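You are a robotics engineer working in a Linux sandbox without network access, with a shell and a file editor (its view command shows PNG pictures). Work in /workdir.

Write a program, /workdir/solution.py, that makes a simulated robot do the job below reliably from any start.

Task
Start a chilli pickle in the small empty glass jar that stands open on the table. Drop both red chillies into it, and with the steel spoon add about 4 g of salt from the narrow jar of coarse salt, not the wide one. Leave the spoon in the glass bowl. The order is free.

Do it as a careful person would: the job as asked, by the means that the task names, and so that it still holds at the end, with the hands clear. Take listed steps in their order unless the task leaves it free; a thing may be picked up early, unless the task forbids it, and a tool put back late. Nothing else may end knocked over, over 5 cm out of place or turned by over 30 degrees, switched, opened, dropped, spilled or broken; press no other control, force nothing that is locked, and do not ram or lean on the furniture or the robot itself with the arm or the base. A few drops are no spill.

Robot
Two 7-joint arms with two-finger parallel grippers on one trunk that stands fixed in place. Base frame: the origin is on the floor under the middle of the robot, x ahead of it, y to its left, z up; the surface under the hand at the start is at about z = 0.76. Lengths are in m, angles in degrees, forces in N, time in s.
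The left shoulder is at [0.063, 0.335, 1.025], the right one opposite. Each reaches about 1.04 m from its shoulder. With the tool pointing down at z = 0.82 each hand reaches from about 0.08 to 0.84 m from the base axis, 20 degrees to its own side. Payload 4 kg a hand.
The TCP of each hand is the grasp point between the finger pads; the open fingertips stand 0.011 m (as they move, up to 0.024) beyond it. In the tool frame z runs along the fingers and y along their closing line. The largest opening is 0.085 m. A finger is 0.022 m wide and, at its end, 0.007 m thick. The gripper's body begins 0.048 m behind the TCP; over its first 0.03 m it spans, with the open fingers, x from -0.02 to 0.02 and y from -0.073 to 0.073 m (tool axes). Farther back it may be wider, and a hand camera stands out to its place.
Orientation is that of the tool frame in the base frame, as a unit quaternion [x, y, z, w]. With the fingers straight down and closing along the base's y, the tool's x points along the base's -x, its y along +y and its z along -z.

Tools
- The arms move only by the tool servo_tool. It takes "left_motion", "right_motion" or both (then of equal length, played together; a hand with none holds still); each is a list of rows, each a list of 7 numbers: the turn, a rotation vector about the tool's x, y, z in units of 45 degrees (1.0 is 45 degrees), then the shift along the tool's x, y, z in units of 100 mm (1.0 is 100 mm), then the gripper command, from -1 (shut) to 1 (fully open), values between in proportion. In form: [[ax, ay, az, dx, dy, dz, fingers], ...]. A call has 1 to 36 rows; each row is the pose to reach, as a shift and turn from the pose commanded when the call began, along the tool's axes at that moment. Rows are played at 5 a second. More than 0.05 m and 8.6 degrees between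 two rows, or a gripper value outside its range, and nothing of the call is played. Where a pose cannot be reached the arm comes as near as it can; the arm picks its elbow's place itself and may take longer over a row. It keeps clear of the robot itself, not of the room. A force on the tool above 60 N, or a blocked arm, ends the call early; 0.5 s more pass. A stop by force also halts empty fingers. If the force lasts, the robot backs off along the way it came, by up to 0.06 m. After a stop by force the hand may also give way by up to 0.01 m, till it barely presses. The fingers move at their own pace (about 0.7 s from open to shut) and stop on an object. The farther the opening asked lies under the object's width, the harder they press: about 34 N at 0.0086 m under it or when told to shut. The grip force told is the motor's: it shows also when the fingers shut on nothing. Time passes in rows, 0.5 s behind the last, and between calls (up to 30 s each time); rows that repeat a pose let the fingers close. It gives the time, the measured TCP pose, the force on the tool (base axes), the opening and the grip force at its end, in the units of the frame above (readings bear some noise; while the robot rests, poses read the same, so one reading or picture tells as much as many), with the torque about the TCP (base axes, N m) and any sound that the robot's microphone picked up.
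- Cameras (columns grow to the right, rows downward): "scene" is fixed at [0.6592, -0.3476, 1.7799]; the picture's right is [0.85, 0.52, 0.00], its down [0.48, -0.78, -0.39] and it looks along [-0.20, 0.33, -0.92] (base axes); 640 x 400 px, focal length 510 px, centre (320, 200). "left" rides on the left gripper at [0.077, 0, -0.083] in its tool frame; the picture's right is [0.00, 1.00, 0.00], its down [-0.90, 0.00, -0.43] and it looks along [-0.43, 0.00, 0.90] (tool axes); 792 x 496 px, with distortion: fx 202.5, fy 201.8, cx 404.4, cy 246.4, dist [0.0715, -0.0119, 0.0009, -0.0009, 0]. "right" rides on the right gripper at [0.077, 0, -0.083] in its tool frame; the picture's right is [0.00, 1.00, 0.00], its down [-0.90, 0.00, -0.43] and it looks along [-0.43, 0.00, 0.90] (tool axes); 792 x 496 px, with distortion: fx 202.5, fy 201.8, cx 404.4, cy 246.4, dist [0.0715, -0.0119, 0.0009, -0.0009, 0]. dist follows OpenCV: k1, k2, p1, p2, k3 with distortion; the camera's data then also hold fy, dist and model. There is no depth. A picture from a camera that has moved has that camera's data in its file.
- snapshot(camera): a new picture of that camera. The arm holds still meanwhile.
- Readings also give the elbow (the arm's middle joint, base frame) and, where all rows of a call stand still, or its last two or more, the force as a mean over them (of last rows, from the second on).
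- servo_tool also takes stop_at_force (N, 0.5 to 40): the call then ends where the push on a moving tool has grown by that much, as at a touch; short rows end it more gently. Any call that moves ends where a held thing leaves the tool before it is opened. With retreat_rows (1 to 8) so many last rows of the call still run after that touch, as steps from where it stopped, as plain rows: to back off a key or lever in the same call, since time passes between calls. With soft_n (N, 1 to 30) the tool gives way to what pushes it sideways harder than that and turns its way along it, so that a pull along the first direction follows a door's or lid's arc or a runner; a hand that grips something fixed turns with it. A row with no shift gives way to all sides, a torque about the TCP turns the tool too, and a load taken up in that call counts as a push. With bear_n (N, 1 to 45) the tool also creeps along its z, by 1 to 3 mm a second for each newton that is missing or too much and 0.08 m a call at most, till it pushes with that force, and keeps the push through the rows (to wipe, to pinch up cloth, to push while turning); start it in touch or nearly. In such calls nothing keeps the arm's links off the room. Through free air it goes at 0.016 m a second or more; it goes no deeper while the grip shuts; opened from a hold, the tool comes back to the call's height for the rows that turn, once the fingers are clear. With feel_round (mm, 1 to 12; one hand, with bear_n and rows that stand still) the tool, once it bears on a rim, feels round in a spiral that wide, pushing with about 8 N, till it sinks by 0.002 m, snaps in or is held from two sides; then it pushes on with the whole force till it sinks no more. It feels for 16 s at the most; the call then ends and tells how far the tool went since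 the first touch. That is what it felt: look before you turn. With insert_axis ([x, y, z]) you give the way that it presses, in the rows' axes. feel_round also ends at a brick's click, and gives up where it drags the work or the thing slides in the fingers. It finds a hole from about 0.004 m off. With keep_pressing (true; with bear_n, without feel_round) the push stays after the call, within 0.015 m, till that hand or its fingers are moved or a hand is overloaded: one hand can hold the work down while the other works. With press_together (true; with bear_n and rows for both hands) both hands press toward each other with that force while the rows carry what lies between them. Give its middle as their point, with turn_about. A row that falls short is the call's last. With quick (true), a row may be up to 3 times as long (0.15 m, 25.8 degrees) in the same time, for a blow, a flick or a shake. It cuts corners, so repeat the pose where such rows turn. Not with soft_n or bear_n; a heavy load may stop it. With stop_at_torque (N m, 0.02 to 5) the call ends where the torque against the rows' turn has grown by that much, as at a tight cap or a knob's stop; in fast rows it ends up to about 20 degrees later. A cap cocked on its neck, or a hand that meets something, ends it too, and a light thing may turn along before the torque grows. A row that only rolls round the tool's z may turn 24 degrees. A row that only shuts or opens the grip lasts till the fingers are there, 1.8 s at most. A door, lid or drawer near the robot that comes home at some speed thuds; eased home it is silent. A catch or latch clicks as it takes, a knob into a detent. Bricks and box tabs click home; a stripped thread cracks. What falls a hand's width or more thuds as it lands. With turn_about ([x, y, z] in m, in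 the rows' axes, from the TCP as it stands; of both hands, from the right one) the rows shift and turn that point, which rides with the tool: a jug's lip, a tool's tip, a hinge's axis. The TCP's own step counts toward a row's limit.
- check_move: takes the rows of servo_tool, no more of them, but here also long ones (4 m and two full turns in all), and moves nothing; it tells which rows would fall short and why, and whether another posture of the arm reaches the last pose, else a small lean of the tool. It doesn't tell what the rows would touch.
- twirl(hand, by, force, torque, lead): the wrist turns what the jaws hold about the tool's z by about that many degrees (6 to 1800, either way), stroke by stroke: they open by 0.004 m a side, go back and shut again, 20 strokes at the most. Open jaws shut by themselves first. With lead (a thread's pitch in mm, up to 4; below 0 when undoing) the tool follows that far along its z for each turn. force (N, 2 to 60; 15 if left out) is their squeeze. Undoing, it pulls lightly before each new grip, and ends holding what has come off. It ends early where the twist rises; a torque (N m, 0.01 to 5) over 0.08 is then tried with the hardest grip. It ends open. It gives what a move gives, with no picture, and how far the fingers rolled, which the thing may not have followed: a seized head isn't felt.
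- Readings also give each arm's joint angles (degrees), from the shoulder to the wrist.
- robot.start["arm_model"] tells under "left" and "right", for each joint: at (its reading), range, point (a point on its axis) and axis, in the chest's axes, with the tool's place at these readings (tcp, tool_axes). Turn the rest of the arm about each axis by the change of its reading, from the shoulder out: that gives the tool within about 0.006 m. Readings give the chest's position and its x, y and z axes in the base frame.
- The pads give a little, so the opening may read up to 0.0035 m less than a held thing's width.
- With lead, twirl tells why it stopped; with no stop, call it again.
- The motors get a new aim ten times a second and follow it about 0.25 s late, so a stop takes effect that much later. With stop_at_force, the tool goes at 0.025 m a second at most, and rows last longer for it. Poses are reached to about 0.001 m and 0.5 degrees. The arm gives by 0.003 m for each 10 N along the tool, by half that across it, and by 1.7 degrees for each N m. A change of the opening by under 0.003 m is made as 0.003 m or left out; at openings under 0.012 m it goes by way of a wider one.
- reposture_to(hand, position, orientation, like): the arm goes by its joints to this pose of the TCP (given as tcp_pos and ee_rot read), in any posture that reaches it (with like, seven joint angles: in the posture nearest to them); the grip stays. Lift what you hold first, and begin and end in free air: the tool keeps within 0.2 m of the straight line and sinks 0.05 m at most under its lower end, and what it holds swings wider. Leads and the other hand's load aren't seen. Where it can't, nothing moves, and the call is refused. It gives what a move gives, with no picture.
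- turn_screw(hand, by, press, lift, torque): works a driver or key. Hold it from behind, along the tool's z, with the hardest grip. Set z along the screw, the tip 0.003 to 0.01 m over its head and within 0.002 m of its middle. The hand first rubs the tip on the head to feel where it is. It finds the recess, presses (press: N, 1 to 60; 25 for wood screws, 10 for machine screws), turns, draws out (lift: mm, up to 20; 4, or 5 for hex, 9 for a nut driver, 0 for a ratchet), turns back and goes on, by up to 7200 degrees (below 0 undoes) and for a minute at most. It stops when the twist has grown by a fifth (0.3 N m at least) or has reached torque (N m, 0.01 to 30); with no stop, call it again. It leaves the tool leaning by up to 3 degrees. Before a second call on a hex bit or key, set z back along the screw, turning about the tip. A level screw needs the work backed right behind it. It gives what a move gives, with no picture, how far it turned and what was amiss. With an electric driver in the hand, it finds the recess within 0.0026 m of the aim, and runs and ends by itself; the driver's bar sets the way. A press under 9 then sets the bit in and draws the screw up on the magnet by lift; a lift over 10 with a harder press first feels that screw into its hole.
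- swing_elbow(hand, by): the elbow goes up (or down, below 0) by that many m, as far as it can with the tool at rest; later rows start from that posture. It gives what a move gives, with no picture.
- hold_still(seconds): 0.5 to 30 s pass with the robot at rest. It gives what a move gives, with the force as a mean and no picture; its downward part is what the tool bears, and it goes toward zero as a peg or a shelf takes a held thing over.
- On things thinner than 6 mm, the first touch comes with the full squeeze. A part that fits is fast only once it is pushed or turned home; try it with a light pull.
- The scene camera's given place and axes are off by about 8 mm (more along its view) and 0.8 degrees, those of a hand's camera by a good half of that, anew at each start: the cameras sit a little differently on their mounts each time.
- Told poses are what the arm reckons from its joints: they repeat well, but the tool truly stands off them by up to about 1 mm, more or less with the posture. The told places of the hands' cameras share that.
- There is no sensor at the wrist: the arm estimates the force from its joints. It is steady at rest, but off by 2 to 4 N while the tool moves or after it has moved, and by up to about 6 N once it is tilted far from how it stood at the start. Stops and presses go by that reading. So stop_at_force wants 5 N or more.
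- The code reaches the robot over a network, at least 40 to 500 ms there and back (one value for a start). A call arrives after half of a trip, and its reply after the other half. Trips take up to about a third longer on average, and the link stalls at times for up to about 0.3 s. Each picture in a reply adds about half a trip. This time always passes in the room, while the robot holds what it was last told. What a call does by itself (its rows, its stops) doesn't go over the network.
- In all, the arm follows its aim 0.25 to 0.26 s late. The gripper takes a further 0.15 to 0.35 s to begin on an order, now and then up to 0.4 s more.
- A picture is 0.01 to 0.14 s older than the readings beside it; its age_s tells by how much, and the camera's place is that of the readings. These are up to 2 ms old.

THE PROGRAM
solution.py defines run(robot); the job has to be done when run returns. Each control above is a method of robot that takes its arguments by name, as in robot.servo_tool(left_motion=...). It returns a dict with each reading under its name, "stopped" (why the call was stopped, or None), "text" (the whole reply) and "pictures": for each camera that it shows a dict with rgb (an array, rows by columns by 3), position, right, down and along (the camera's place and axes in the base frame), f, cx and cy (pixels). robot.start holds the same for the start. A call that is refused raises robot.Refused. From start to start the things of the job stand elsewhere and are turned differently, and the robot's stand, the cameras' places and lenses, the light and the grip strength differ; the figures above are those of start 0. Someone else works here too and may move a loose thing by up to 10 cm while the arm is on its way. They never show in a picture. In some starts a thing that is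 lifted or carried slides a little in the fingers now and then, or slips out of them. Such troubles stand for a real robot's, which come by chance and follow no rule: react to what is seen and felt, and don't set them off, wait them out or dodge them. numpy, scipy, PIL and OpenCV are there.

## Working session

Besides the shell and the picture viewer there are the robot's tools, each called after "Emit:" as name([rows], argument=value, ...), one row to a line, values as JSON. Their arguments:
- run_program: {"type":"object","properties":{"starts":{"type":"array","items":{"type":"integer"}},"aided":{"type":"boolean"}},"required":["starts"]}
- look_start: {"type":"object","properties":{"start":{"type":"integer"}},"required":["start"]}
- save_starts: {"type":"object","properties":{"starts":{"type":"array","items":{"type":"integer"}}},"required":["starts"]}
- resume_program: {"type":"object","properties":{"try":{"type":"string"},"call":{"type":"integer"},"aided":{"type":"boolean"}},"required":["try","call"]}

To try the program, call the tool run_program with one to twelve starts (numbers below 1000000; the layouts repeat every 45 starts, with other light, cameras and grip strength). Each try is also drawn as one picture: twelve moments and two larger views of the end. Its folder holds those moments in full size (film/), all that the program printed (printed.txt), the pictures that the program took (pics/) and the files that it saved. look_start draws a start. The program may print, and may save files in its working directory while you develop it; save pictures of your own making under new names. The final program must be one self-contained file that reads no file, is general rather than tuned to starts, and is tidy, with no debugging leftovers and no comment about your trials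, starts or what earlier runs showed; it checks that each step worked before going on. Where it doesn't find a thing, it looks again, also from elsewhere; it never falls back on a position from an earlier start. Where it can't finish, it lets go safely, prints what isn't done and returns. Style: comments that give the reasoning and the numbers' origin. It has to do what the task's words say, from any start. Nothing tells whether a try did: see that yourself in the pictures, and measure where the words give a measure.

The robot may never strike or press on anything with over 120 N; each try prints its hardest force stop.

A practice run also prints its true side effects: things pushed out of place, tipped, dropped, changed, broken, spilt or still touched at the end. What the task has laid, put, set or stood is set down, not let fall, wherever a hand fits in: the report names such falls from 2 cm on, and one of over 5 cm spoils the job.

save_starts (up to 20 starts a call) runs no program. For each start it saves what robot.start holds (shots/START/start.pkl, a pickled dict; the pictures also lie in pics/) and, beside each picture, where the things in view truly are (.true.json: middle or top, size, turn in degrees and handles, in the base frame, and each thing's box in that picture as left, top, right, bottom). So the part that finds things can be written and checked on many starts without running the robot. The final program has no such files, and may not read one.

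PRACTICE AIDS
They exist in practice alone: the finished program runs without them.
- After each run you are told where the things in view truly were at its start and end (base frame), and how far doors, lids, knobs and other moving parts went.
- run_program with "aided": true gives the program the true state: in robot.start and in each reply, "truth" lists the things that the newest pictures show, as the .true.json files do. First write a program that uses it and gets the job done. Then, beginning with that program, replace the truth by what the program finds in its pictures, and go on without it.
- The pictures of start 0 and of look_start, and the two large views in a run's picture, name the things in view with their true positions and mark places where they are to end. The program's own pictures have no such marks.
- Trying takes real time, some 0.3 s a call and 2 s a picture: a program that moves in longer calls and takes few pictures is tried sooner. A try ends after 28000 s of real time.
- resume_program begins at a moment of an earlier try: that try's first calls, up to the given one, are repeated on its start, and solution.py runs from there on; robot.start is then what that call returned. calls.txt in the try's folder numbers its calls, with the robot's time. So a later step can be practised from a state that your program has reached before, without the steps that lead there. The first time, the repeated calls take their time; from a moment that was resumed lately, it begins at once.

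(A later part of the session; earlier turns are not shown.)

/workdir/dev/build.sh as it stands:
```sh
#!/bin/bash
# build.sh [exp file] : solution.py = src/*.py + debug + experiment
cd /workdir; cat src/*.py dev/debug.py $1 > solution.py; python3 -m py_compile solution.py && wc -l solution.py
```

```bash
cd /workdir && cat src/80_chillies.py; dev/build.sh exp/none.py; cat exp/none.py
```

```text
# ---------------------------------------------------------------- the chillies

POD_BALLS = [(x, 0, 0, 0.008) for x in (-0.05, -0.035, -0.02, 0.02, 0.035, 0.05)]     # the stalk may be at either end
FINGERTIP = 0.024           # beyond the TCP, with the fingers nearly shut


def pinch(pod, side, pitch, lean):
    """The fingertips either side of a lying pod, their lowest corner 0.5 mm over the table. The tool
    stands upright with its x along the pod, or is pitched along it and leant across it to reach further."""
    R = axes(-UP, side * pod[:3, 0]) @ turn([0, 1, 0], pitch) @ turn([1, 0, 0], lean)
    height = TABLE + 0.0005 - FINGERTIP * R[2, 2] + 0.011 * abs(R[2, 0]) + 0.012 * abs(R[2, 1])
    across = -0.008 * min(1, pitch / 20)
    along = (pod[2, 3] - height - across * R[2, 0]) / R[2, 2]
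    return pose(pod[:3, 3] - R @ [across, 0, along], R)


def pinch_keys(grip):
    """From 0.11 m back the whole pod shows beyond the fingers."""
    return [back(grip, 0.11), back(grip, 0.022), grip, shifted(back(grip, 0.06), 0.07 * UP)]


class Job(Salter):
    def __init__(self, robot):
        super().__init__(robot)
        self.pods = []              # last known poses of the red chillies on the table
        self.pods_in = 0
        self.red = 0.0              # area of red that has shown in the jar

    def look_around(self):
        self.survey()
        self.pods = find_chillies(self.pictures, Grid.around(*WORKTOP, 0.002))[:2]
        if "glass bowl" in self.places:
            self.see_spoon(self.pictures)

    def chillies_outside(self, pictures, grid):
        """A pod that is in the jar shows through the glass, so the jar is blanked out."""
        x, y, _ = self.place("empty jar")
        for picture in pictures:
            picture.cover = picture.cover + [(x, y, z, 0.046) for z in (0.78, 0.81, 0.84)]
        return find_chillies(pictures, grid)

    def search_chillies(self):
        for hand in HANDS:
            self.rise(hand)
        pictures = []
        for views in (NEAR_VIEWS, VIEWS, MORE_VIEWS):
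            pictures += self.look_from(views)
            self.pods = self.chillies_outside(pictures, Grid.around(*WORKTOP, 0.002))[:2 - self.pods_in]
            if self.pods:
                return
        raise GiveUp("no further red chilli is to be seen")

    def drop_options(self, hand, rim, in_hand):
        """The hand lies nearly level, so that the pod hangs into the mouth. Its lower end, up to 58 mm from
        the fingers, leans back toward the hand and stays 9 mm inside the glass; the fingers keep 7 mm over it.
        Right over the jar the hand hides it, so it comes by a place beside it."""
        pitch = abs(dip_of(UP * in_hand[2, 0] + heading(0) * abs(in_hand[0, 0])))
        toward, side = azimuth_of(rim - self.arms[hand].shoulder), 1 if hand == "left" else -1
        found = []
        for more, dip in itertools.product(range(-75, 76, 15), (-5, 5, 15, 25, 33)):
            if 5 <= dip + pitch <= 46:
                ahead = max(0, 0.058 * np.sin(np.radians(dip + pitch)) - 0.022)
                height = max(0.006, 0.019 + in_hand[0, 3] - (0.0315 + ahead) * np.tan(np.radians(dip)))
                R = axes(heading(toward + more, dip), UP)
                drop = pose(rim + ahead * heading(toward + more) + height * UP - R @ in_hand[:3, 3], R)
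                over = shifted(drop, 0.062 * UP)
                beside = shifted(over, 0.012 * UP - 0.05 * heading(toward + more) + side * 0.065 * heading(toward + more + 90))
                found.append((abs(more) / 30 + abs(dip + pitch - 25) / 5, [beside, over, drop, shifted(back(drop, 0.04), 0.08 * UP)]))
        return found

    def drop_cost(self, hand, in_hand):
        drops = self.rank(hand, self.drop_options(hand, self.place("empty jar"), in_hand), 0.01, HANDS + ("empty jar",))
        return drops[0][0] if drops else 1000

    def plan_pinch(self, pod):
        """The best hand for that pod and its ways of pinching it as (penalty, way), or None."""
        self.room.open_up(pod[:3, 3], 0.14)
        plans = []
        for hand in (h for h in HANDS if not self.held[h]):
            ways = list(itertools.product((1, -1), (0, 15, 28, 40), (0, -15, 15)))
            options = [(way[1] / 2 + abs(way[2]), pinch_keys(pinch(pod, *way))) for way in ways]
            ranked = self.rank(hand, options, 0.036, HANDS)
            if ranked:
                best, far = ways[ranked[0][1]], np.linalg.norm(pod[:3, 3] - self.arms[hand].shoulder)
                plans.append((ranked[0][0] + 20 * far + self.drop_cost(hand, inverse(pinch(pod, *best)) @ pod), hand,
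                              [(penalty, way) for (penalty, _), way in zip(options, ways) if way[1] <= best[1]]))
        DEBUG('   pinch plans', [(round(p[0], 1), p[1]) for p in plans])
        return min(plans, key=lambda plan: plan[0])[1:] if plans else None

    def pick_chilli(self, hand, ways):
        """Takes the first of the known pods. Where that turns out to lie elsewhere, it only notes where."""
        pod = self.pods.pop(0)
        self.rise(hand)
        self.rest(OTHER[hand])
        index = self.go_best(hand, [(penalty, pinch_keys(pinch(pod, *way))) for penalty, way in ways], opening=0.036)
        TAG('pod')
        seen = self.chillies_outside([self.view(hand)], Grid.around(pod[:3, 3], 0.17, 0.001))
        seen = [p for p in seen if all(gap(p, known)[0] > 0.025 for known in self.pods)]
        DEBUG('   pod', pod[:3, 3].round(4), [p[:3, 3].round(4) for p in seen], ways[index], TRUTH('chilli'))
        if not seen:
            return
        seen = min(seen, key=lambda p: gap(p, pod)[0])
        if seen[:3, 0] @ pod[:3, 0] < 0:
            seen = seen @ pose(rotation=turn(UP, 180))
        if gap(seen, pod)[0] > 0.02 or gap(seen, pod)[1] > 20:
            return self.pods.insert(0, seen)
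        _, near, grip, up = pinch_keys(pinch(seen, *ways[index][1]))
        self.go(hand, near, step=0.025)
        self.move(hand, grip, step=0.005, stop_at_force=12)
        try:
            self.grasp(hand, "chilli", (0.003, 0.015), inverse(grip) @ seen, POD_BALLS)
            self.go(hand, up, step=0.02)
        except Slipped:
            self.pods.insert(0, seen)       # it lies about where it was; the next look tells where
            raise

    def drop_chilli(self, hand):
        def options(rim):
            return self.drop_options(hand, rim, self.in_hand[hand])

        self.rise(hand)
        index, _ = self.come_to(hand, "empty jar", options, closer=2, skip=("empty jar",))
        *_, drop, away = options(self.places["empty jar"])[index][1]
        self.go(hand, drop)
        self.release(hand, 0.028)
        self.go(hand, away, step=0.02)
        self.fingers(hand, 0.085)
        self.pods_in += self.chilli_went_in(hand)

    def chilli_went_in(self, hand):
        """More red shows in the jar (a pod adds 200 square mm or more), and no pod lies beside it.
        One pod can hide the other, so the hand looks from up to three places."""
        start = self.aim[hand]
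        for aside in (0, 0.05, -0.05):
            spot = start @ pose((0, aside, 0))
            if aside and self.can(hand, [spot]):
                self.go(hand, spot)
            TAG('dropped')
            picture = self.still_there("empty jar", hand)
            if not picture:
                self.find_again("empty jar", hand)
                picture = self.view(hand)
            red = red_in_jar(picture, self.places["empty jar"])
            beside = [pod for pod in self.chillies_outside([picture], Grid.around(self.places["empty jar"], 0.17, 0.001))
                      if all(gap(pod, known)[0] > 0.025 for known in self.pods)]
            DEBUG('   dropped', len(beside), round(red * 1e6), TRUTH('chilli'))
            self.pods += beside[:1]
            if beside or red > self.red + 0.00012:
                break
        self.red = max(self.red, red)
        return not beside and self.red > 0.00012

    def lay_chilli_down(self, hand):
        """On free cloth in the middle, where the other hand can take it."""
        self.rise(hand)
        points = self.room.grid.points(TABLE + POD_RADIUS)
        free = self.room.cloth.copy()
        for x, y, radius, _ in [*self.room.glass.values(), *[(*pod[:2, 3], 0.05, 0) for pod in self.pods]]:
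            free &= np.hypot(points[..., 0] - x, points[..., 1] - y) > radius
        room = np.minimum(ndimage.distance_transform_edt(free) * self.room.grid.step, 0.1)
        spot = self.room.grid.at(peak(room - 0.1 * np.hypot(points[..., 0] - 0.45, points[..., 1]))[0], TABLE + POD_RADIUS)
        pods = [pose(spot, axes(UP, heading(azimuth))) for azimuth in range(0, 360, 20)]
        options = [(0, pinch_keys(shifted(self.holding(hand, pod), 0.001 * UP))) for pod in pods]
        index = self.go_best(hand, options)
        _, near, down, up = options[index][1]
        self.go(hand, near, step=0.025)
        self.move(hand, down, step=0.005, stop_at_force=10)
        self.release(hand, 0.03)
        self.pods.insert(0, pods[index])
        self.go(hand, up, step=0.025)

    def add_chillies(self):
        out_of_reach = 0
        for _ in range(20):
            hand = next((h for h in HANDS if self.held[h] == "chilli"), None)
            if self.pods_in == 2:
                return
            if hand and self.drop_cost(hand, self.in_hand[hand]) < 1000:
                self.drop_chilli(hand)
            elif hand:
                self.lay_chilli_down(hand)
            elif not self.pods:
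                self.search_chillies()
            elif plan := self.plan_pinch(self.pods[0]):
                self.pick_chilli(*plan)
            elif (out_of_reach := out_of_reach + 1) < len(self.pods) + 1:
                self.pods.append(self.pods.pop(0))
            else:
                raise GiveUp("%d out of reach" % len(self.pods))
        raise GiveUp("only %d got into the jar" % self.pods_in)

    def let_go(self):
        """Whatever has gone wrong, nothing stays in the hands and they end clear of the things."""
        for hand in HANDS:
            if self.held[hand] == "chilli":
                self.lay_chilli_down(hand)
            self.rest(hand)
1904 solution.py
```

Emit:
run_program(starts=[12,20,21,22], aided=true)

```text
start 12: the program ran to its end; ended at 267 s after 146 calls; force stops 0; side effects: salt jar was pushed out of place; salt jar is still touched; picture: runs/019_start12/film.png
truly, at the start (base frame, m): chilli middle [0.284, 0.072, 0.763], turned -38.0 degrees; empty jar middle [0.661, -0.008, 0.819], turned 75.0 degrees; chilli middle [0.293, -0.211, 0.764], turned -125.0 degrees; spoon middle [0.683, 0.16, 0.8], turned 13.0 degrees; salt jar middle [1.007, 0.266, 0.821], turned 30.0 degrees; glass bowl middle [0.638, 0.158, 0.787], turned -90.0 degrees; candle middle [0.49, 0.165, 0.782], turned -90.0 degrees; ginger slice middle [0.504, 0.047, 0.773], turned -170.0 degrees; lemon wedge middle [0.521, 0.381, 0.77], turned -85.0 degrees; ginger slice middle [0.502, 0.048, 0.768], turned -90.0 degrees; lemon wedge middle [0.552, 0.381, 0.771], turned -88.0 degrees; ginger slice middle [0.533, 0.04, 0.768], turned 120.0 degrees; turmeric slice middle [0.497, -0.114, 0.767], turned 50.0 degrees; ginger slice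 middle [0.499, 0.019, 0.768], turned -20.0 degrees; white saucer middle [0.515, 0.03, 0.769], turned -90.0 degrees; turmeric slice middle [0.519, -0.097, 0.773], turned -170.0 degrees
truly, at the end (base frame, m): empty jar middle [0.651, 0.029, 0.819], turned 74.0 degrees; spoon middle [0.612, 0.126, 0.799], turned -122.0 degrees; salt jar middle [0.994, 0.266, 0.99], turned 35.0 degrees; glass bowl middle [0.639, 0.159, 0.787], turned -90.0 degrees; chilli middle [0.509, -0.273, 0.763], turned -95.0 degrees; steel bowl middle [0.83, 0.445, 0.815], turned -90.0 degrees; chilli middle [0.508, -0.335, 0.763], turned -89.0 degrees; chilli middle [0.509, -0.203, 0.764], turned -90.0 degrees; garlic bulb middle [0.692, -0.392, 0.772], turned -156.0 degrees; turmeric root middle [0.509, -0.434, 0.768], turned -90.0 degrees; turmeric slice middle [0.526, -0.122, 0.769], turned -20.0 degrees; turmeric slice middle [0.519, -0.097, 0.773], turned -170.0 degrees; turmeric slice middle [0.497, -0.114, 0.767], turned 50.0 degrees; red pepper spike middle [0.745, -0.2, 0.77], turned -90.0 degrees; blue saucer middle [0.515, -0.105, 0.769], turned -90.0 degrees; garlic bulb middle [0.73, -0.385, 0.771], turned 7.0 degrees
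Trying again: the left hand was stopped (stopped in row 8 (left hand): the arm was blocked; the commanded pose is now the measured one).
Trying again: the left hand was stopped (None).
Trying again: the left hand was stopped (None).
Trying again: the left hand was stopped (stopped in row 4 (left hand): the arm was blocked; the commanded pose is now the measured one).
Not done: put the salt jar back (the left hand was stopped (stopped in row 4 (left hand): the arm was blocked; the commanded pose is now the measured one)).
Trying again: the left hand was stopped (stopped in row 4 (left hand): the arm was blocked; the commanded pose is now the measured one).
Trying again: the left hand was stopped (None).
In the jar: about 3.9 g of salt and 2 red chillies.

start 20: the program ran to its end; ended at 232 s after 140 calls; force stops 0; side effects: new jar was pushed out of place; picture: runs/019_start20/film.png
truly, at the start (base frame, m): chilli middle [0.441, 0.059, 0.763], turned 166.0 degrees; empty jar middle [0.832, 0.019, 0.819], turned 5.0 degrees; chilli middle [0.319, 0.082, 0.764], turned 139.0 degrees; spoon middle [0.733, 0.21, 0.8], turned 13.0 degrees; salt jar middle [0.97, 0.126, 0.821], turned 171.0 degrees; glass bowl middle [0.688, 0.208, 0.787], turned -90.0 degrees; chilli middle [0.559, -0.153, 0.764], turned -90.0 degrees; turmeric slice middle [0.547, -0.064, 0.767], turned 50.0 degrees; chilli middle [0.559, -0.223, 0.763], turned -95.0 degrees; turmeric slice middle [0.569, -0.047, 0.773], turned -170.0 degrees; turmeric slice middle [0.576, -0.072, 0.769], turned -20.0 degrees; blue saucer middle [0.565, -0.055, 0.769], turned -90.0 degrees; turmeric slice middle [0.567, -0.05, 0.768], turned -90.0 degrees; turmeric slice middle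 [0.552, -0.03, 0.768], turned 120.0 degrees; chilli middle [0.558, -0.285, 0.763], turned -89.0 degrees; candle middle [0.54, 0.215, 0.782], turned -90.0 degrees
truly, at the end (base frame, m): chilli middle [0.888, 0.038, 0.797], turned 177.0 degrees; empty jar middle [0.888, 0.041, 0.819], turned 12.0 degrees; chilli middle [0.89, 0.039, 0.791], turned 117.0 degrees; spoon middle [0.667, 0.176, 0.799], turned -125.0 degrees; salt jar middle [0.97, 0.125, 0.821], turned 171.0 degrees; glass bowl middle [0.69, 0.21, 0.787], turned -90.0 degrees; chilli middle [0.558, -0.285, 0.763], turned -89.0 degrees; chilli middle [0.559, -0.223, 0.763], turned -95.0 degrees; candle middle [0.54, 0.215, 0.782], turned -90.0 degrees; lemon wedge middle [0.571, 0.431, 0.77], turned -85.0 degrees; turmeric root middle [0.559, -0.384, 0.768], turned -90.0 degrees; lemon wedge middle [0.602, 0.431, 0.771], turned -88.0 degrees; chilli middle [0.559, -0.153, 0.764], turned -90.0 degrees; lemon wedge middle [0.632, 0.431, 0.77], turned -100.0 degrees; lemon wedge middle [0.572, 0.477, 0.77], turned -98.0 degrees; garlic bulb middle [0.716, -0.315, 0.771], turned 35.0 degrees
In the jar: about 3.6 g of salt and 2 red chillies.

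start 21: the program ran to its end; ended at 761 s after 388 calls; force stops 0; side effects: none; picture: runs/019_start21/film.png
truly, at the start (base frame, m): chilli middle [0.413, -0.184, 0.763], turned 68.0 degrees; empty jar middle [0.684, -0.184, 0.819], turned 80.0 degrees; chilli middle [0.299, -0.198, 0.764], turned 133.0 degrees; spoon middle [0.733, 0.21, 0.8], turned 13.0 degrees; salt jar middle [0.847, 0.328, 0.821], turned -36.0 degrees; glass bowl middle [0.688, 0.208, 0.787], turned -90.0 degrees; chilli middle [0.559, -0.153, 0.764], turned -90.0 degrees; turmeric slice middle [0.547, -0.064, 0.767], turned 50.0 degrees; chilli middle [0.559, -0.223, 0.763], turned -95.0 degrees; turmeric slice middle [0.569, -0.047, 0.773], turned -170.0 degrees; turmeric slice middle [0.576, -0.072, 0.769], turned -20.0 degrees; blue saucer middle [0.565, -0.055, 0.769], turned -90.0 degrees; turmeric slice middle [0.567, -0.05, 0.768], turned -90.0 degrees; turmeric slice middle [0.552, -0.03, 0.768], turned 120.0 degrees; chilli middle [0.558, -0.285, 0.763], turned -89.0 degrees; candle middle [0.54, 0.215, 0.782], turned -90.0 degrees
truly, at the end (base frame, m): chilli middle [0.683, -0.18, 0.796], turned 100.0 degrees; empty jar middle [0.684, -0.184, 0.819], turned 80.0 degrees; chilli middle [0.687, -0.184, 0.792], turned 93.0 degrees; spoon middle [0.658, 0.184, 0.799], turned -139.0 degrees; salt jar middle [0.846, 0.327, 0.821], turned -35.0 degrees; glass bowl middle [0.69, 0.21, 0.787], turned -90.0 degrees; chilli middle [0.558, -0.285, 0.763], turned -89.0 degrees; chilli middle [0.559, -0.223, 0.763], turned -95.0 degrees; candle middle [0.54, 0.215, 0.782], turned -90.0 degrees; lemon wedge middle [0.571, 0.431, 0.77], turned -85.0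 degrees; turmeric root middle [0.559, -0.384, 0.768], turned -90.0 degrees; lemon wedge middle [0.602, 0.431, 0.771], turned -88.0 degrees; chilli middle [0.559, -0.153, 0.764], turned -90.0 degrees; lemon wedge middle [0.632, 0.431, 0.77], turned -100.0 degrees; lemon wedge middle [0.572, 0.477, 0.77], turned -98.0 degrees; garlic bulb middle [0.716, -0.315, 0.771], turned 35.0 degrees
In the jar: about 3.6 g of salt and 2 red chillies.

start 22: the program ran to its end; ended at 260 s after 143 calls; force stops 0; side effects: none; picture: runs/019_start22/film.png
truly, at the start (base frame, m): chilli middle [0.396, 0.069, 0.763], turned 24.0 degrees; empty jar middle [0.675, -0.071, 0.819], turned -88.0 degrees; chilli middle [0.271, -0.136, 0.764], turned -11.0 degrees; spoon middle [0.683, 0.16, 0.8], turned 13.0 degrees; salt jar middle [0.982, 0.15, 0.821], turned 89.0 degrees; glass bowl middle [0.638, 0.158, 0.787], turned -90.0 degrees; candle middle [0.49, 0.165, 0.782], turned -90.0 degrees; turmeric slice middle [0.497, -0.114, 0.767], turned 50.0 degrees; turmeric slice middle [0.519, -0.097, 0.773], turned -170.0 degrees; turmeric slice middle [0.526, -0.122, 0.769], turned -20.0 degrees; turmeric slice middle [0.502, -0.08, 0.768], turned 120.0 degrees; turmeric slice middle [0.517, -0.1, 0.768], turned -90.0 degrees; blue saucer middle [0.515, -0.105, 0.769], turned -90.0 degrees; chilli middle [0.509, -0.203, 0.764], turned -90.0 degrees; chilli middle [0.509, -0.273, 0.763], turned -95.0 degrees; lemon wedge middle [0.521, 0.381, 0.77], turned -85.0 degrees
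truly, at the end (base frame, m): chilli middle [0.69, -0.074, 0.808], turned 34.0 degrees; empty jar middle [0.675, -0.071, 0.819], turned -88.0 degrees; spoon middle [0.617, 0.127, 0.799], turned -125.0 degrees; salt jar middle [0.982, 0.15, 0.821], turned 90.0 degrees; glass bowl middle [0.64, 0.161, 0.787], turned -90.0 degrees; lemon wedge middle [0.521, 0.381, 0.77], turned -85.0 degrees; lemon wedge middle [0.552, 0.381, 0.771], turned -88.0 degrees; lemon wedge middle [0.582, 0.381, 0.77], turned -100.0 degrees; lemon wedge middle [0.522, 0.427, 0.77], turned -98.0 degrees; chilli middle [0.509, -0.273, 0.763], turned -95.0 degrees; lemon wedge middle [0.553, 0.43, 0.771], turned -91.0 degrees; steel plate middle [0.54, 0.405, 0.77], turned -90.0 degrees; chilli middle [0.508, -0.335, 0.763], turned -89.0 degrees; lemon wedge middle [0.581, 0.43, 0.77], turned -83.0 degrees; chilli middle [0.509, -0.203, 0.764], turned -90.0 degrees; garlic bulb middle [0.666, -0.365, 0.771], turned 35.0 degrees
In the jar: about 5.0 g of salt and 2 red chillies.
```

```bash
cd /workdir; for s in 12 20 22; do echo "=== $s"; grep -v "pic \|cand" runs/019_start$s/log.txt | cut -c1-220; done
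```

```text
=== 12
salt jar [1.0065 0.2657 0.8835] 0.42
glass bowl [0.6381 0.158  0.8114] 0.51
empty jar [ 0.6608 -0.0076  0.878 ] 0.51
   spoon [5.9301 6.2056 0.0585 0.0008] 0.42
STEP look over the table 15.8
   check glass bowl [0.6373 0.1576 0.8114] [-0.0008 -0.0003  0.    ] 0.62 dip 82 [[0.638, 0.158, 0.787]]
   spoon [ 5.5955  7.1373  0.0598 -0.0003] 0.27
   grasp left spoon 0.0131 29.3 [-0.3, 0.3, 2.4] 34.9
   elbow right [-0.053  0.156  0.063] [ 11.  47. -12. 127.  36. -56.   3.] (np.float64(0.0012634580697137568), np.float64(0.10661196060394133)) 54.4
   check glass bowl [0.6374 0.1582 0.8114] [0.0001 0.0006 0.    ] 0.64 dip 39 [[0.638, 0.158, 0.787]]
   spoon [228.2847   9.2369   0.06     0.0002] 0.28
   grasp right spoon 0.0016 23.3 [-3.2, -0.2, 1.6] 59.8
   elbow right [0.041 0.288 0.265] [-19.  48. -13. 102. -87.  75.  59.] (np.float64(0.0007267441393115027), np.float64(0.2726513073449062)) 71.4
   held spoon 0.186 [ 0.0007  0.0001 -0.0126  2.2434 -0.3201] 0.37 [0.0072 0.0051 0.1552]
   check salt jar [1.0058 0.2667 0.8835] [-0.0007  0.0011  0.    ] 0.77 dip 40 [[1.007, 0.266, 0.821]]
   check salt jar [1.0062 0.266  0.8835] [ 0.0003 -0.0007  0.    ] 0.73 dip 33 [[1.007, 0.266, 0.821]]
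   grasp left salt jar 0.0747 29.4 [1.3, -2.3, 2.5] 87.1
MISHAP the left hand was stopped (stopped in row 8 (left hand): the arm was blocked; the commanded pose is now the measured one) 91.3 stopped in row 8 (left hand): the arm was blocked; the commanded pose is now the measu
   held jar [ 0.0668 -0.0006 -0.0262 24.0074] 0.45 [0.44, 0.44, 0.45, 0.45, 0.44, 0.32, 0.21]
   camera in jar frame [-0.0477 -0.0006  0.0324]
   stations [0.3 0.6 1.3 1.3 1.4 2. ] [0.7  0.1  1.03] 0
   LATE left 0.0093 0.6 97.8
   LATE left 0.0083 0.5 99.0
MISHAP the left hand was stopped (None) 101.7 None [array([0.698, 0.302, 1.001]), array([ 0.57, -0.28,  1.05])]
   held jar [ 0.0672 -0.0004 -0.0256 22.586 ] 0.55 [0.55, 0.55, 0.55, 0.5, 0.55, 0.32, 0.26]
   camera in jar frame [-0.0492 -0.0004  0.0311]
   held spoon 0.056 [ 0.0002 -0.     -0.0028  3.132  -0.4728] 0.47 [0.0094 0.0054 0.1649]
   held spoon 0.07 [ 0.0007 -0.0001 -0.0042  2.3995  0.1363] 0.41 [0.0078 0.0035 0.1636]
   LOAD False 0.0 110.9
   held spoon 0.07 [ 0.0017 -0.     -0.0049  1.8693  0.0861] 0.36 [0.0072 0.0037 0.1631]
   LOAD True 2.31 116.8
   scooped 0.0723 heap 0.0677
   held spoon 0.069 [ 0.0007  0.0002 -0.0041  2.2943  0.2129] 0.35 [0.0075 0.0036 0.1638]
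   LOAD True 4.06 122.6
   scooped 0.0721 heap 0.0663
   held spoon 0.069 [ 0.0011 -0.     -0.0041  1.9881  0.0021] 0.41 [0.0069 0.004  0.1638]
   LOAD False 2.41 127.6
   shed 40.434
   held spoon 0.07 [ 0.0004  0.     -0.0018  1.9788  0.1261] 0.36 [0.0062 0.0036 0.1661]
   LOAD True 4.06 133.4
   scooped 0.0707 heap 0.065
   held spoon 0.069 [ 0.001   0.0001 -0.0012  1.7201  0.0645] 0.38 [0.006  0.0039 0.1667]
   LOAD False 2.84 138.2
   shed 40.434
   elbow right [0.018 0.121 0.021] [-13.  63. -10.  99. -97.  95.  73.] (np.float64(0.001489562015735285), np.float64(0.30094179375841845)) 144.3
   check empty jar [ 0.6605 -0.0077  0.878 ] [-0.0003 -0.0001  0.    ] 0.63 dip 29 [[0.661, -0.008, 0.819]]
   check empty jar [ 0.6604 -0.0086  0.878 ] [-0.0001 -0.0009  0.    ] 0.61 dip 34 [[0.661, -0.008, 0.819]]
   top view [0.6547 0.0023 0.878 ] 0.62 [[0.655, 0.002, 0.819]]
   SALT load 2.84 counted 3.9195794629952214 total 3.92 155.8
STEP add the salt 155.8
   LATE left 0.0172 1.0 167.8
   LATE left 0.0044 0.4 169.0
   held jar [ 0.0672 -0.0009 -0.0255 23.9158] 0.44 [0.44, 0.39, 0.36, 0.15, 0.36, 0.36, 0.17]
   LATE left 0.0095 0.4 172.3
   LATE left 0.0208 1.1 174.9
MISHAP the left hand was stopped (None) 177.7 None [array([0.998, 0.269, 0.817]), array([ 0.569, -0.28 ,  1.049])]
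   held jar [ 0.0646 -0.0012 -0.0271 25.2201] 0.48 [0.48, 0.48, 0.48, 0.48, 0.41, 0.19, 0.45]
MISHAP the left hand was stopped (stopped in row 4 (left hand): the arm was blocked; the commanded pose is now the measured one) 183.4 stopped in row 4 (left hand): the arm was blocked; the commanded pose is now the meas
   held jar [ 0.0519 -0.0008 -0.0165 21.1916] 0.5 [0.46, 0.46, 0.4, 0.46, 0.34, 0.46, 0.5]
MISHAP the left hand was stopped (stopped in row 4 (left hand): the arm was blocked; the commanded pose is now the measured one) 188.9 stopped in row 4 (left hand): the arm was blocked; the commanded pose is now the meas
STEP put the salt jar back 188.9
MISHAP the left hand was stopped (stopped in row 4 (left hand): the arm was blocked; the commanded pose is now the measured one) 194.2 stopped in row 4 (left hand): the arm was blocked; the commanded pose is now the meas
   LATE left 0.0071 0.4 196.3
MISHAP the left hand was stopped (None) 199.2 None [array([0.99 , 0.266, 0.982]), array([ 0.596, -0.129,  1.018])]
   check glass bowl [0.638  0.1601 0.8114] [0.0005 0.0019 0.    ] 0.52 dip 36 [[0.639, 0.159, 0.787]]
   check glass bowl [0.6382 0.1601 0.8114] [ 0.0003 -0.      0.    ] 0.65 dip 40 [[0.639, 0.159, 0.787]]
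   spoon [232.9763   6.0194   0.0591   0.0001] 0.34
STEP leave the spoon in the glass bowl 210.9
   pinch plans [(np.float64(11.4), 'right')]
   elbow right [ 0.072 -0.269  0.088] [ 74.  30.  20.  97. -13.  55.  15.] (np.float64(0.0025880574352392213), np.float64(0.48620338629984516)) 218.4
   pod [0.2865 0.0737 0.7645] [array([0.289 , 0.077 , 0.7645])] (0.0, (1, 0, 0)) [[0.284, 0.072, 0.763], [0.293, -0.211, 0.764]]
   grasp right chilli 0.0092 29.9 [-0.6, 0.1, 0.4] 223.0
   check empty jar [0.6654 0.0084 0.878 ] [0.0107 0.0061 0.    ] 0.63 dip 56 [[0.666, 0.007, 0.819]]
   check empty jar [0.6656 0.0086 0.878 ] [0.0002 0.0002 0.    ] 0.63 dip 54 [[0.666, 0.007, 0.819]]
   check empty jar [0.6614 0.0103 0.878 ] [-0.0042  0.0017  0.    ] 0.65 dip 64 [[0.662, 0.01, 0.819]]
   check empty jar [0.6613 0.0105 0.878 ] [-0.0001  0.0002  0.    ] 0.65 dip 65 [[0.662, 0.01, 0.819]]
   check empty jar [0.6591 0.0157 0.878 ] [-0.0023  0.0051  0.    ] 0.74 dip 66 [[0.66, 0.015, 0.819]]
   check empty jar [0.6584 0.0163 0.878 ] [-0.0007  0.0006  0.    ] 0.75 dip 66 [[0.659, 0.016, 0.819]]
   dropped 0 431 [[0.665, 0.026, 0.806], [0.293, -0.211, 0.764], [0.509, -0.203, 0.764], [0.509, -0.273, 0.763]]
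   pinch plans [(np.float64(8.6), 'right')]
   pod [ 0.2949 -0.206   0.7645] [array([ 0.2964, -0.2084,  0.7645])] (0.0, (1, 0, 0)) [[0.665, 0.026, 0.806], [0.293, -0.211, 0.764], [0.509, -0.203, 0.764], [0.509, -0.273, 0.763], [0.508, -0.335, 0.763]]
   grasp right chilli 0.0099 30.0 [-0.8, -0.4, 0.2] 247.8
   check empty jar [0.6535 0.0228 0.878 ] [-0.005   0.0065  0.    ] 0.57 dip 56 [[0.654, 0.022, 0.819]]
   check empty jar [0.6532 0.0238 0.878 ] [-0.0002  0.0011  0.    ] 0.57 dip 56 [[0.654, 0.023, 0.819]]
   check empty jar [0.6502 0.0301 0.878 ] [-0.003   0.0063  0.    ] 0.57 dip 64 [[0.651, 0.029, 0.819]]
   check empty jar [0.65   0.0298 0.878 ] [-0.0002 -0.0003  0.    ] 0.57 dip 63 [[0.651, 0.029, 0.819]]
   check empty jar [0.6502 0.0301 0.878 ] [0.0002 0.0003 0.    ] 0.76 dip 66 [[0.651, 0.029, 0.819]]
   dropped 0 833 [[0.657, 0.04, 0.806], [0.656, 0.023, 0.801], [0.509, -0.203, 0.764], [0.509, -0.273, 0.763]]
STEP drop both red chillies in 263.9
STEP clear the hands 267.0
=== 20
salt jar [0.969  0.1261 0.8835] 0.44
glass bowl [0.688  0.2072 0.8114] 0.49
empty jar [0.8318 0.0191 0.878 ] 0.51
   spoon [5.6202 6.7934 0.0572 0.0006] 0.4
STEP look over the table 15.6
   check glass bowl [0.6879 0.2074 0.8114] [-0.0002  0.0002  0.    ] 0.63 dip 83 [[0.688, 0.208, 0.787]]
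   spoon [ 7.5111  6.0597  0.0595 -0.0004] 0.26
   grasp left spoon 0.0127 36.4 [0.2, 1.1, -0.6] 34.3
   check glass bowl [0.6877 0.2075 0.8114] [-0.0002  0.0001  0.    ] 0.59 dip 38 [[0.688, 0.208, 0.787]]
   spoon [216.774    5.9246   0.0597   0.0004] 0.3
   grasp right spoon 0.0015 30.3 [-2.7, 0.3, -0.6] 57.9
   elbow right [0.025 0.15  0.037] [-18.  48. -12. 102. -87.  76.  59.] (np.float64(0.000522927121238959), np.float64(0.13981465371008459)) 65.9
   held spoon 0.193 [ 0.0009  0.0001 -0.0172 -0.3752 -0.8882] 0.42 [-0.0002  0.0067  0.1507]
   check salt jar [0.9684 0.1264 0.8835] [-0.0006  0.0003  0.    ] 0.56 dip 27 [[0.97, 0.126, 0.821]]
   check salt jar [0.9696 0.1259 0.8835] [ 0.0012 -0.0005  0.    ] 0.41 dip 24 [[0.97, 0.126, 0.821]]
   grasp left salt jar 0.0756 36.6 [0.9, 2.2, -0.3] 79.0
   held jar [ 0.0679  0.0005 -0.0235 20.5538] 0.5 [0.5, 0.5, 0.31, 0.31, 0.41, 0.5, 0.5]
   camera in jar frame [-0.0525  0.0005  0.0294]
   stations [0.2 0.3 0.9 1.1 1.1 1.1] [0.61 0.02 1.03] -10
   held jar [ 0.068   0.0001 -0.0235 20.6488] 0.49 [0.49, 0.49, 0.49, 0.25, 0.49, 0.49, 0.49]
   camera in jar frame [-0.0526  0.0001  0.0294]
   held spoon 0.066 [ 0.0014  0.0001 -0.0152 -0.0436 -0.8272] 0.44 [0.0012 0.0066 0.1527]
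   held spoon 0.078 [ 0.0011 -0.     -0.0168 -0.5278 -0.4124] 0.36 [-0.0004  0.0052  0.1511]
   LOAD False 0.0 96.7
   held spoon 0.078 [ 0.0014 -0.     -0.0168 -0.6073 -0.2344] 0.34 [-0.0004  0.0047  0.1512]
   LOAD True 3.33 101.9
   scooped 0.0723 heap 0.0656
   elbow right [0.003 0.072 0.015] [  -4.   71.   -8.   68. -111.   85.   54.] (np.float64(0.000404947033764214), np.float64(0.2565751691792281)) 108.2
   check empty jar [0.831  0.0169 0.878 ] [-0.0007 -0.0021  0.    ] 0.69 dip 32 [[0.832, 0.019, 0.819]]
   check empty jar [0.8315 0.0176 0.878 ] [0.0005 0.0007 0.    ] 0.64 dip 35 [[0.832, 0.019, 0.819]]
   top view [0.8315 0.0182 0.878 ] 0.7 [[0.832, 0.019, 0.819]]
   SALT load 3.33 counted 3.5969913289361717 total 3.60 119.1
STEP add the salt 119.1
   held jar [ 0.0676  0.0001 -0.0232 20.905 ] 0.5 [0.5, 0.49, 0.29, 0.5, 0.3, 0.16, 0.29]
   LATE left 0.0038 0.2 132.0
   LATE left 0.0109 0.6 134.3
   held jar [ 0.0675 -0.0002 -0.0238 20.6094] 0.61 [0.61, 0.6, 0.61, 0.61, 0.61, 0.61, 0.26]
   LATE left 0.0034 0.5 139.0
   set down True None [-0.00044296  0.00023846  0.00131221] [0.9, 2.0, 3.8]
   LATE left 0.0035 0.6 142.1
   check salt jar [0.9695 0.1254 0.8835] [-0.     -0.0005  0.001 ] 0.69 dip 41 [[0.97, 0.125, 0.821]]
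STEP put the salt jar back 146.6
   held spoon 0.193 [ 0.0002  0.0001 -0.0168 -0.3854 -0.8738] 0.4 [-0.001   0.0067  0.1511]
   check glass bowl [0.6896 0.2091 0.8114] [0.0019 0.0016 0.    ] 0.58 dip 36 [[0.69, 0.21, 0.787]]
   check glass bowl [0.6893 0.2101 0.8114] [-0.0003  0.001   0.    ] 0.6 dip 39 [[0.69, 0.21, 0.787]]
   spoon [235.1647   1.1604   0.0624   0.001 ] 0.38
STEP leave the spoon in the glass bowl 164.9
   pinch plans [(np.float64(9.0), 'left'), (np.float64(11.5), 'right')]
   elbow right [-0.049 -0.074  0.023] [-13.  33.  25. 113. -88.  90. 144.] (np.float64(0.0005385164807134426), np.float64(0.16094537266898903)) 170.3
   pod [0.3203 0.0773 0.7645] [array([0.3215, 0.0789, 0.7645])] (0.0, (1, 0, 0)) [[0.441, 0.059, 0.763], [0.319, 0.082, 0.764], [0.558, -0.285, 0.763], [0.559, -0.223, 0.763]]
   grasp left chilli 0.0099 36.8 [1.0, 0.2, 0.9] 177.7
   check empty jar [0.8316 0.019  0.878 ] [0.0001 0.0008 0.    ] 0.69 dip 56 [[0.832, 0.019, 0.819]]
   check empty jar [0.8317 0.0189 0.878 ] [ 0.0001 -0.0001  0.    ] 0.6 dip 62 [[0.832, 0.019, 0.819]]
   check empty jar [0.8298 0.0172 0.878 ] [-0.0019 -0.0017  0.    ] 0.7 dip 65 [[0.828, 0.02, 0.82]]
   dropped 0 139 [[0.441, 0.059, 0.763], [0.83, 0.018, 0.792], [0.558, -0.285, 0.763], [0.559, -0.223, 0.763], [0.559, -0.153, 0.764]]
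   pinch plans [(np.float64(10.8), 'left'), (np.float64(12.1), 'right')]
   pod [0.4386 0.0523 0.7645] [array([0.4376, 0.0515, 0.7645])] (0.0, (1, 0, 0)) [[0.441, 0.059, 0.763], [0.841, 0.018, 0.792]]
   grasp left chilli 0.0093 37.1 [0.9, 0.0, 0.0] 201.8
   check empty jar [0.8339 0.0292 0.878 ] [0.0041 0.012  0.    ] 0.01 dip 56 [[0.857, 0.03, 0.819]]
   again empty jar [ 0.5498 -0.2628  0.    ] 0.0 [[0.849, 0.041, 0.82]]
   again empty jar [0.8488 0.0402 0.    ] 0.61 [[0.851, 0.037, 0.82]]
   check empty jar [0.8472 0.0398 0.878 ] [-0.0033  0.0002  0.    ] 0.63 dip 56 [[0.844, 0.039, 0.819]]
   check empty jar [0.8462 0.0388 0.878 ] [-0.001 -0.001  0.   ] 0.55 dip 62 [[0.845, 0.04, 0.819]]
   check empty jar [0.8572 0.0461 0.878 ] [0.0111 0.0073 0.    ] 0.33 dip 65 [[0.871, 0.043, 0.819]]
   check empty jar [0.8596 0.0467 0.878 ] [0.0024 0.0005 0.    ] 0.45 dip 64 [[0.87, 0.044, 0.82]]
   dropped 0 128 [[0.871, 0.04, 0.798], [0.873, 0.042, 0.792], [0.558, -0.285, 0.763], [0.559, -0.223, 0.763], [0.559, -0.153, 0.764]]
   check empty jar [0.8643 0.0444 0.878 ] [ 0.0047 -0.0023  0.    ] 0.36 dip 60 [[0.88, 0.049, 0.82]]
   check empty jar [0.8645 0.0428 0.878 ] [ 0.0002 -0.0015  0.    ] 0.31 dip 59 [[0.881, 0.046, 0.82]]
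   dropped 0 80 [[0.882, 0.043, 0.798], [0.884, 0.045, 0.792], [0.558, -0.285, 0.763], [0.559, -0.223, 0.763]]
   check empty jar [0.8733 0.0503 0.878 ] [0.0088 0.0075 0.    ] 0.49 dip 61 [[0.886, 0.042, 0.819]]
   check empty jar [0.8847 0.0417 0.878 ] [ 0.0114 -0.0086  0.    ] 0.68 dip 61 [[0.887, 0.041, 0.819]]
   check empty jar [0.8868 0.0409 0.878 ] [ 0.0021 -0.0008  0.    ] 0.75 dip 58 [[0.887, 0.041, 0.819]]
   dropped 0 58 [[0.887, 0.037, 0.797], [0.889, 0.039, 0.791], [0.558, -0.285, 0.763], [0.559, -0.223, 0.763], [0.559, -0.153, 0.764]]
STEP drop both red chillies in 227.3
STEP clear the hands 231.9
=== 22
salt jar [0.9816 0.1508 0.8835] 0.5
glass bowl [0.6388 0.158  0.8114] 0.47
empty jar [ 0.6756 -0.0706  0.878 ] 0.64
   spoon [6.7901 6.536  0.057  0.0003] 0.55
STEP look over the table 15.9
   check glass bowl [0.6385 0.1581 0.8114] [-0.0003  0.0001  0.    ] 0.61 dip 81 [[0.638, 0.158, 0.787]]
   spoon [ 7.1945  6.7897  0.0607 -0.0007] 0.33
   grasp left spoon 0.0132 38.5 [-0.7, 1.2, 1.8] 35.2
   elbow right [-0.055  0.064  0.019] [ 31.  46. -12. 134.  -2. -66.  10.] (np.float64(0.0005936174505929634), np.float64(0.10273023978566775)) 55.0
   check glass bowl [0.6392 0.1585 0.8114] [0.0007 0.0004 0.    ] 0.61 dip 40 [[0.639, 0.158, 0.787]]
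   spoon [215.2934   6.5246   0.0607   0.0007] 0.37
   grasp right spoon 0.0016 32.1 [-4.5, 2.5, -2.2] 60.7
   elbow right [0.03  0.179 0.055] [-19.  48. -14. 102. -87.  74.  59.] (np.float64(0.000398491761137545), np.float64(0.17063895867242246)) 69.5
   held spoon 0.192 [ 0.0021  0.0001 -0.0164 -0.6817 -0.4122] 0.5 [0.0001 0.0053 0.1515]
   check salt jar [0.9819 0.1502 0.8835] [ 0.0003 -0.0006  0.    ] 0.63 dip 30 [[0.982, 0.15, 0.821]]
   check salt jar [0.9821 0.1504 0.8835] [0.0002 0.0002 0.    ] 0.62 dip 27 [[0.982, 0.15, 0.821]]
   grasp left salt jar 0.0756 38.6 [0.5, 1.3, -0.8] 83.0
   LATE left 0.0062 0.2 85.3
   held jar [ 0.0723  0.0005 -0.0241 20.3725] 0.57 [0.33, 0.57, 0.33, 0.56, 0.57, 0.57, 0.43]
   camera in jar frame [-0.0535  0.0005  0.0249]
   stations [0.3 0.3 0.3 0.9 1.  1.1] [0.61 0.02 1.03] -10
   held jar [ 0.0685 -0.0008 -0.023  20.1909] 0.58 [0.58, 0.3, 0.58, 0.3, 0.42, 0.45, 0.3]
   camera in jar frame [-0.0534 -0.0008  0.0287]
   held spoon 0.063 [ 0.0025  0.0002 -0.0144 -0.4813 -0.8461] 0.53 [0.0011 0.0067 0.1535]
   held spoon 0.078 [ 0.0031 -0.     -0.0165 -1.0932  0.0409] 0.45 [-0.0001  0.0038  0.1514]
   LOAD False 0.0 101.5
   held spoon 0.078 [ 0.0041  0.     -0.0164 -1.4855 -0.2828] 0.44 [-0.0002  0.0049  0.1515]
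   LOAD True 3.42 106.9
   scooped 0.0723 heap 0.0654
   elbow right [0.028 0.128 0.016] [ -19.   62.  -12.  105. -101.   94.   78.] (np.float64(0.0004901494171343216), np.float64(0.2901977188609761)) 112.8
   check empty jar [ 0.6759 -0.0705  0.878 ] [0.0003 0.     0.    ] 0.41 dip 31 [[0.675, -0.071, 0.819]]
   check empty jar [ 0.6755 -0.0709  0.878 ] [-0.0003 -0.0003  0.    ] 0.49 dip 36 [[0.675, -0.071, 0.819]]
   top view [ 0.6755 -0.0712  0.878 ] 0.77 [[0.675, -0.071, 0.819]]
   SALT load 3.42 counted 3.0192186724297394 total 3.02 124.5
   held jar [ 0.0682 -0.0007 -0.0226 20.4989] 0.56 [0.56, 0.56, 0.56, 0.45, 0.56, 0.27, 0.41]
   camera in jar frame [-0.0535 -0.0007  0.0294]
   held spoon 0.064 [ 0.0043  0.0001 -0.0148 -1.1593 -0.98  ] 0.53 [0.0009 0.0069 0.153 ]
   held spoon 0.079 [ 0.0046  0.0002 -0.0161 -1.853  -0.2197] 0.46 [-0.0008  0.0048  0.1518]
   LOAD False 0.0 131.8
   held spoon 0.08 [ 0.0046  0.0001 -0.0165 -1.8897 -0.3401] 0.43 [-0.001   0.0051  0.1514]
   LOAD True 1.14 136.9
   scooped 0.0674 heap 0.0651
   check empty jar [ 0.6756 -0.0707  0.878 ] [0.0001 0.0005 0.    ] 0.41 dip 31 [[0.675, -0.071, 0.819]]
   check empty jar [ 0.6756 -0.0702  0.878 ] [-0.      0.0005  0.    ] 0.48 dip 36 [[0.675, -0.071, 0.819]]
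   top view [ 0.6754 -0.0711  0.878 ] 0.76 [[0.675, -0.071, 0.819]]
   SALT load 1.14 counted 5.139072677630581 total 4.98 153.5
STEP add the salt 153.5
   held jar [ 0.0687 -0.0005 -0.0228 20.3915] 0.57 [0.57, 0.57, 0.29, 0.57, 0.57, 0.57, 0.41]
   LATE left 0.0135 0.7 166.9
   LATE left 0.0148 0.8 169.3
   held jar [ 0.0684 -0.0005 -0.0226 20.3531] 0.6 [0.6, 0.6, 0.6, 0.6, 0.6, 0.27, 0.27]
   LATE left 0.0038 0.2 174.9
   set down True None [0.0000191  0.00049535 0.00173223] [0.5, 1.6, 2.9]
   check salt jar [0.9821 0.1503 0.8835] [ 0.     -0.0001  0.001 ] 0.71 dip 43 [[0.982, 0.15, 0.821]]
STEP put the salt jar back 182.7
   held spoon 0.193 [ 0.0023  0.0001 -0.016  -1.1568 -0.4403] 0.5 [-0.0011  0.0054  0.152 ]
   check glass bowl [0.641  0.1605 0.8114] [0.0018 0.002  0.    ] 0.56 dip 37 [[0.64, 0.161, 0.787]]
   check glass bowl [0.6411 0.1613 0.8114] [0.0002 0.0009 0.    ] 0.6 dip 40 [[0.64, 0.161, 0.787]]
   spoon [234.7586   0.7634   0.0608   0.0001] 0.33
STEP leave the spoon in the glass bowl 199.8
   pinch plans [(np.float64(9.9), 'left'), (np.float64(11.9), 'right')]
   elbow right [-0.046 -0.071  0.02 ] [-13.  33.  24. 113. -87.  89. 144.] (np.float64(0.0005477225575051159), np.float64(0.17279179482413318)) 205.6
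   pod [0.3938 0.0739 0.7645] [array([0.3955, 0.0732, 0.7645])] (0.0, (1, 0, 0)) [[0.396, 0.069, 0.763], [0.271, -0.136, 0.764]]
   grasp left chilli 0.0092 38.9 [-0.4, 0.8, 2.0] 213.7
   check empty jar [ 0.6757 -0.0712  0.878 ] [ 0.0003 -0.0002  0.    ] 0.68 dip 57 [[0.675, -0.071, 0.819]]
   check empty jar [ 0.676  -0.0715  0.878 ] [ 0.0002 -0.0003  0.    ] 0.62 dip 65 [[0.675, -0.071, 0.819]]
   check empty jar [ 0.6761 -0.071   0.878 ] [0.0002 0.0006 0.    ] 0.66 dip 67 [[0.675, -0.071, 0.819]]
   dropped 0 362 [[0.69, -0.074, 0.808], [0.271, -0.136, 0.764]]
   pinch plans [(np.float64(11.5), 'left'), (np.float64(8.6), 'right')]
   pod [ 0.2686 -0.1299  0.7645] [array([ 0.2683, -0.1304,  0.7645])] (0.0, (1, 0, 0)) [[0.69, -0.074, 0.808], [0.271, -0.136, 0.764], [0.509, -0.203, 0.764]]
   grasp right chilli 0.0104 38.4 [-1.8, -0.2, -0.6] 240.0
   check empty jar [ 0.6752 -0.071   0.878 ] [-0.0009 -0.0001  0.    ] 0.67 dip 57 [[0.675, -0.071, 0.819]]
   check empty jar [ 0.6758 -0.0708  0.878 ] [0.0006 0.0002 0.    ] 0.63 dip 64 [[0.675, -0.071, 0.819]]
   check empty jar [ 0.6758 -0.0714  0.878 ] [-0.0001 -0.0006  0.    ] 0.75 dip 66 [[0.675, -0.071, 0.819]]
   dropped 0 745 [[0.69, -0.074, 0.808], [0.677, -0.061, 0.794]]
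STEP drop both red chillies in 255.2
STEP clear the hands 259.5
```

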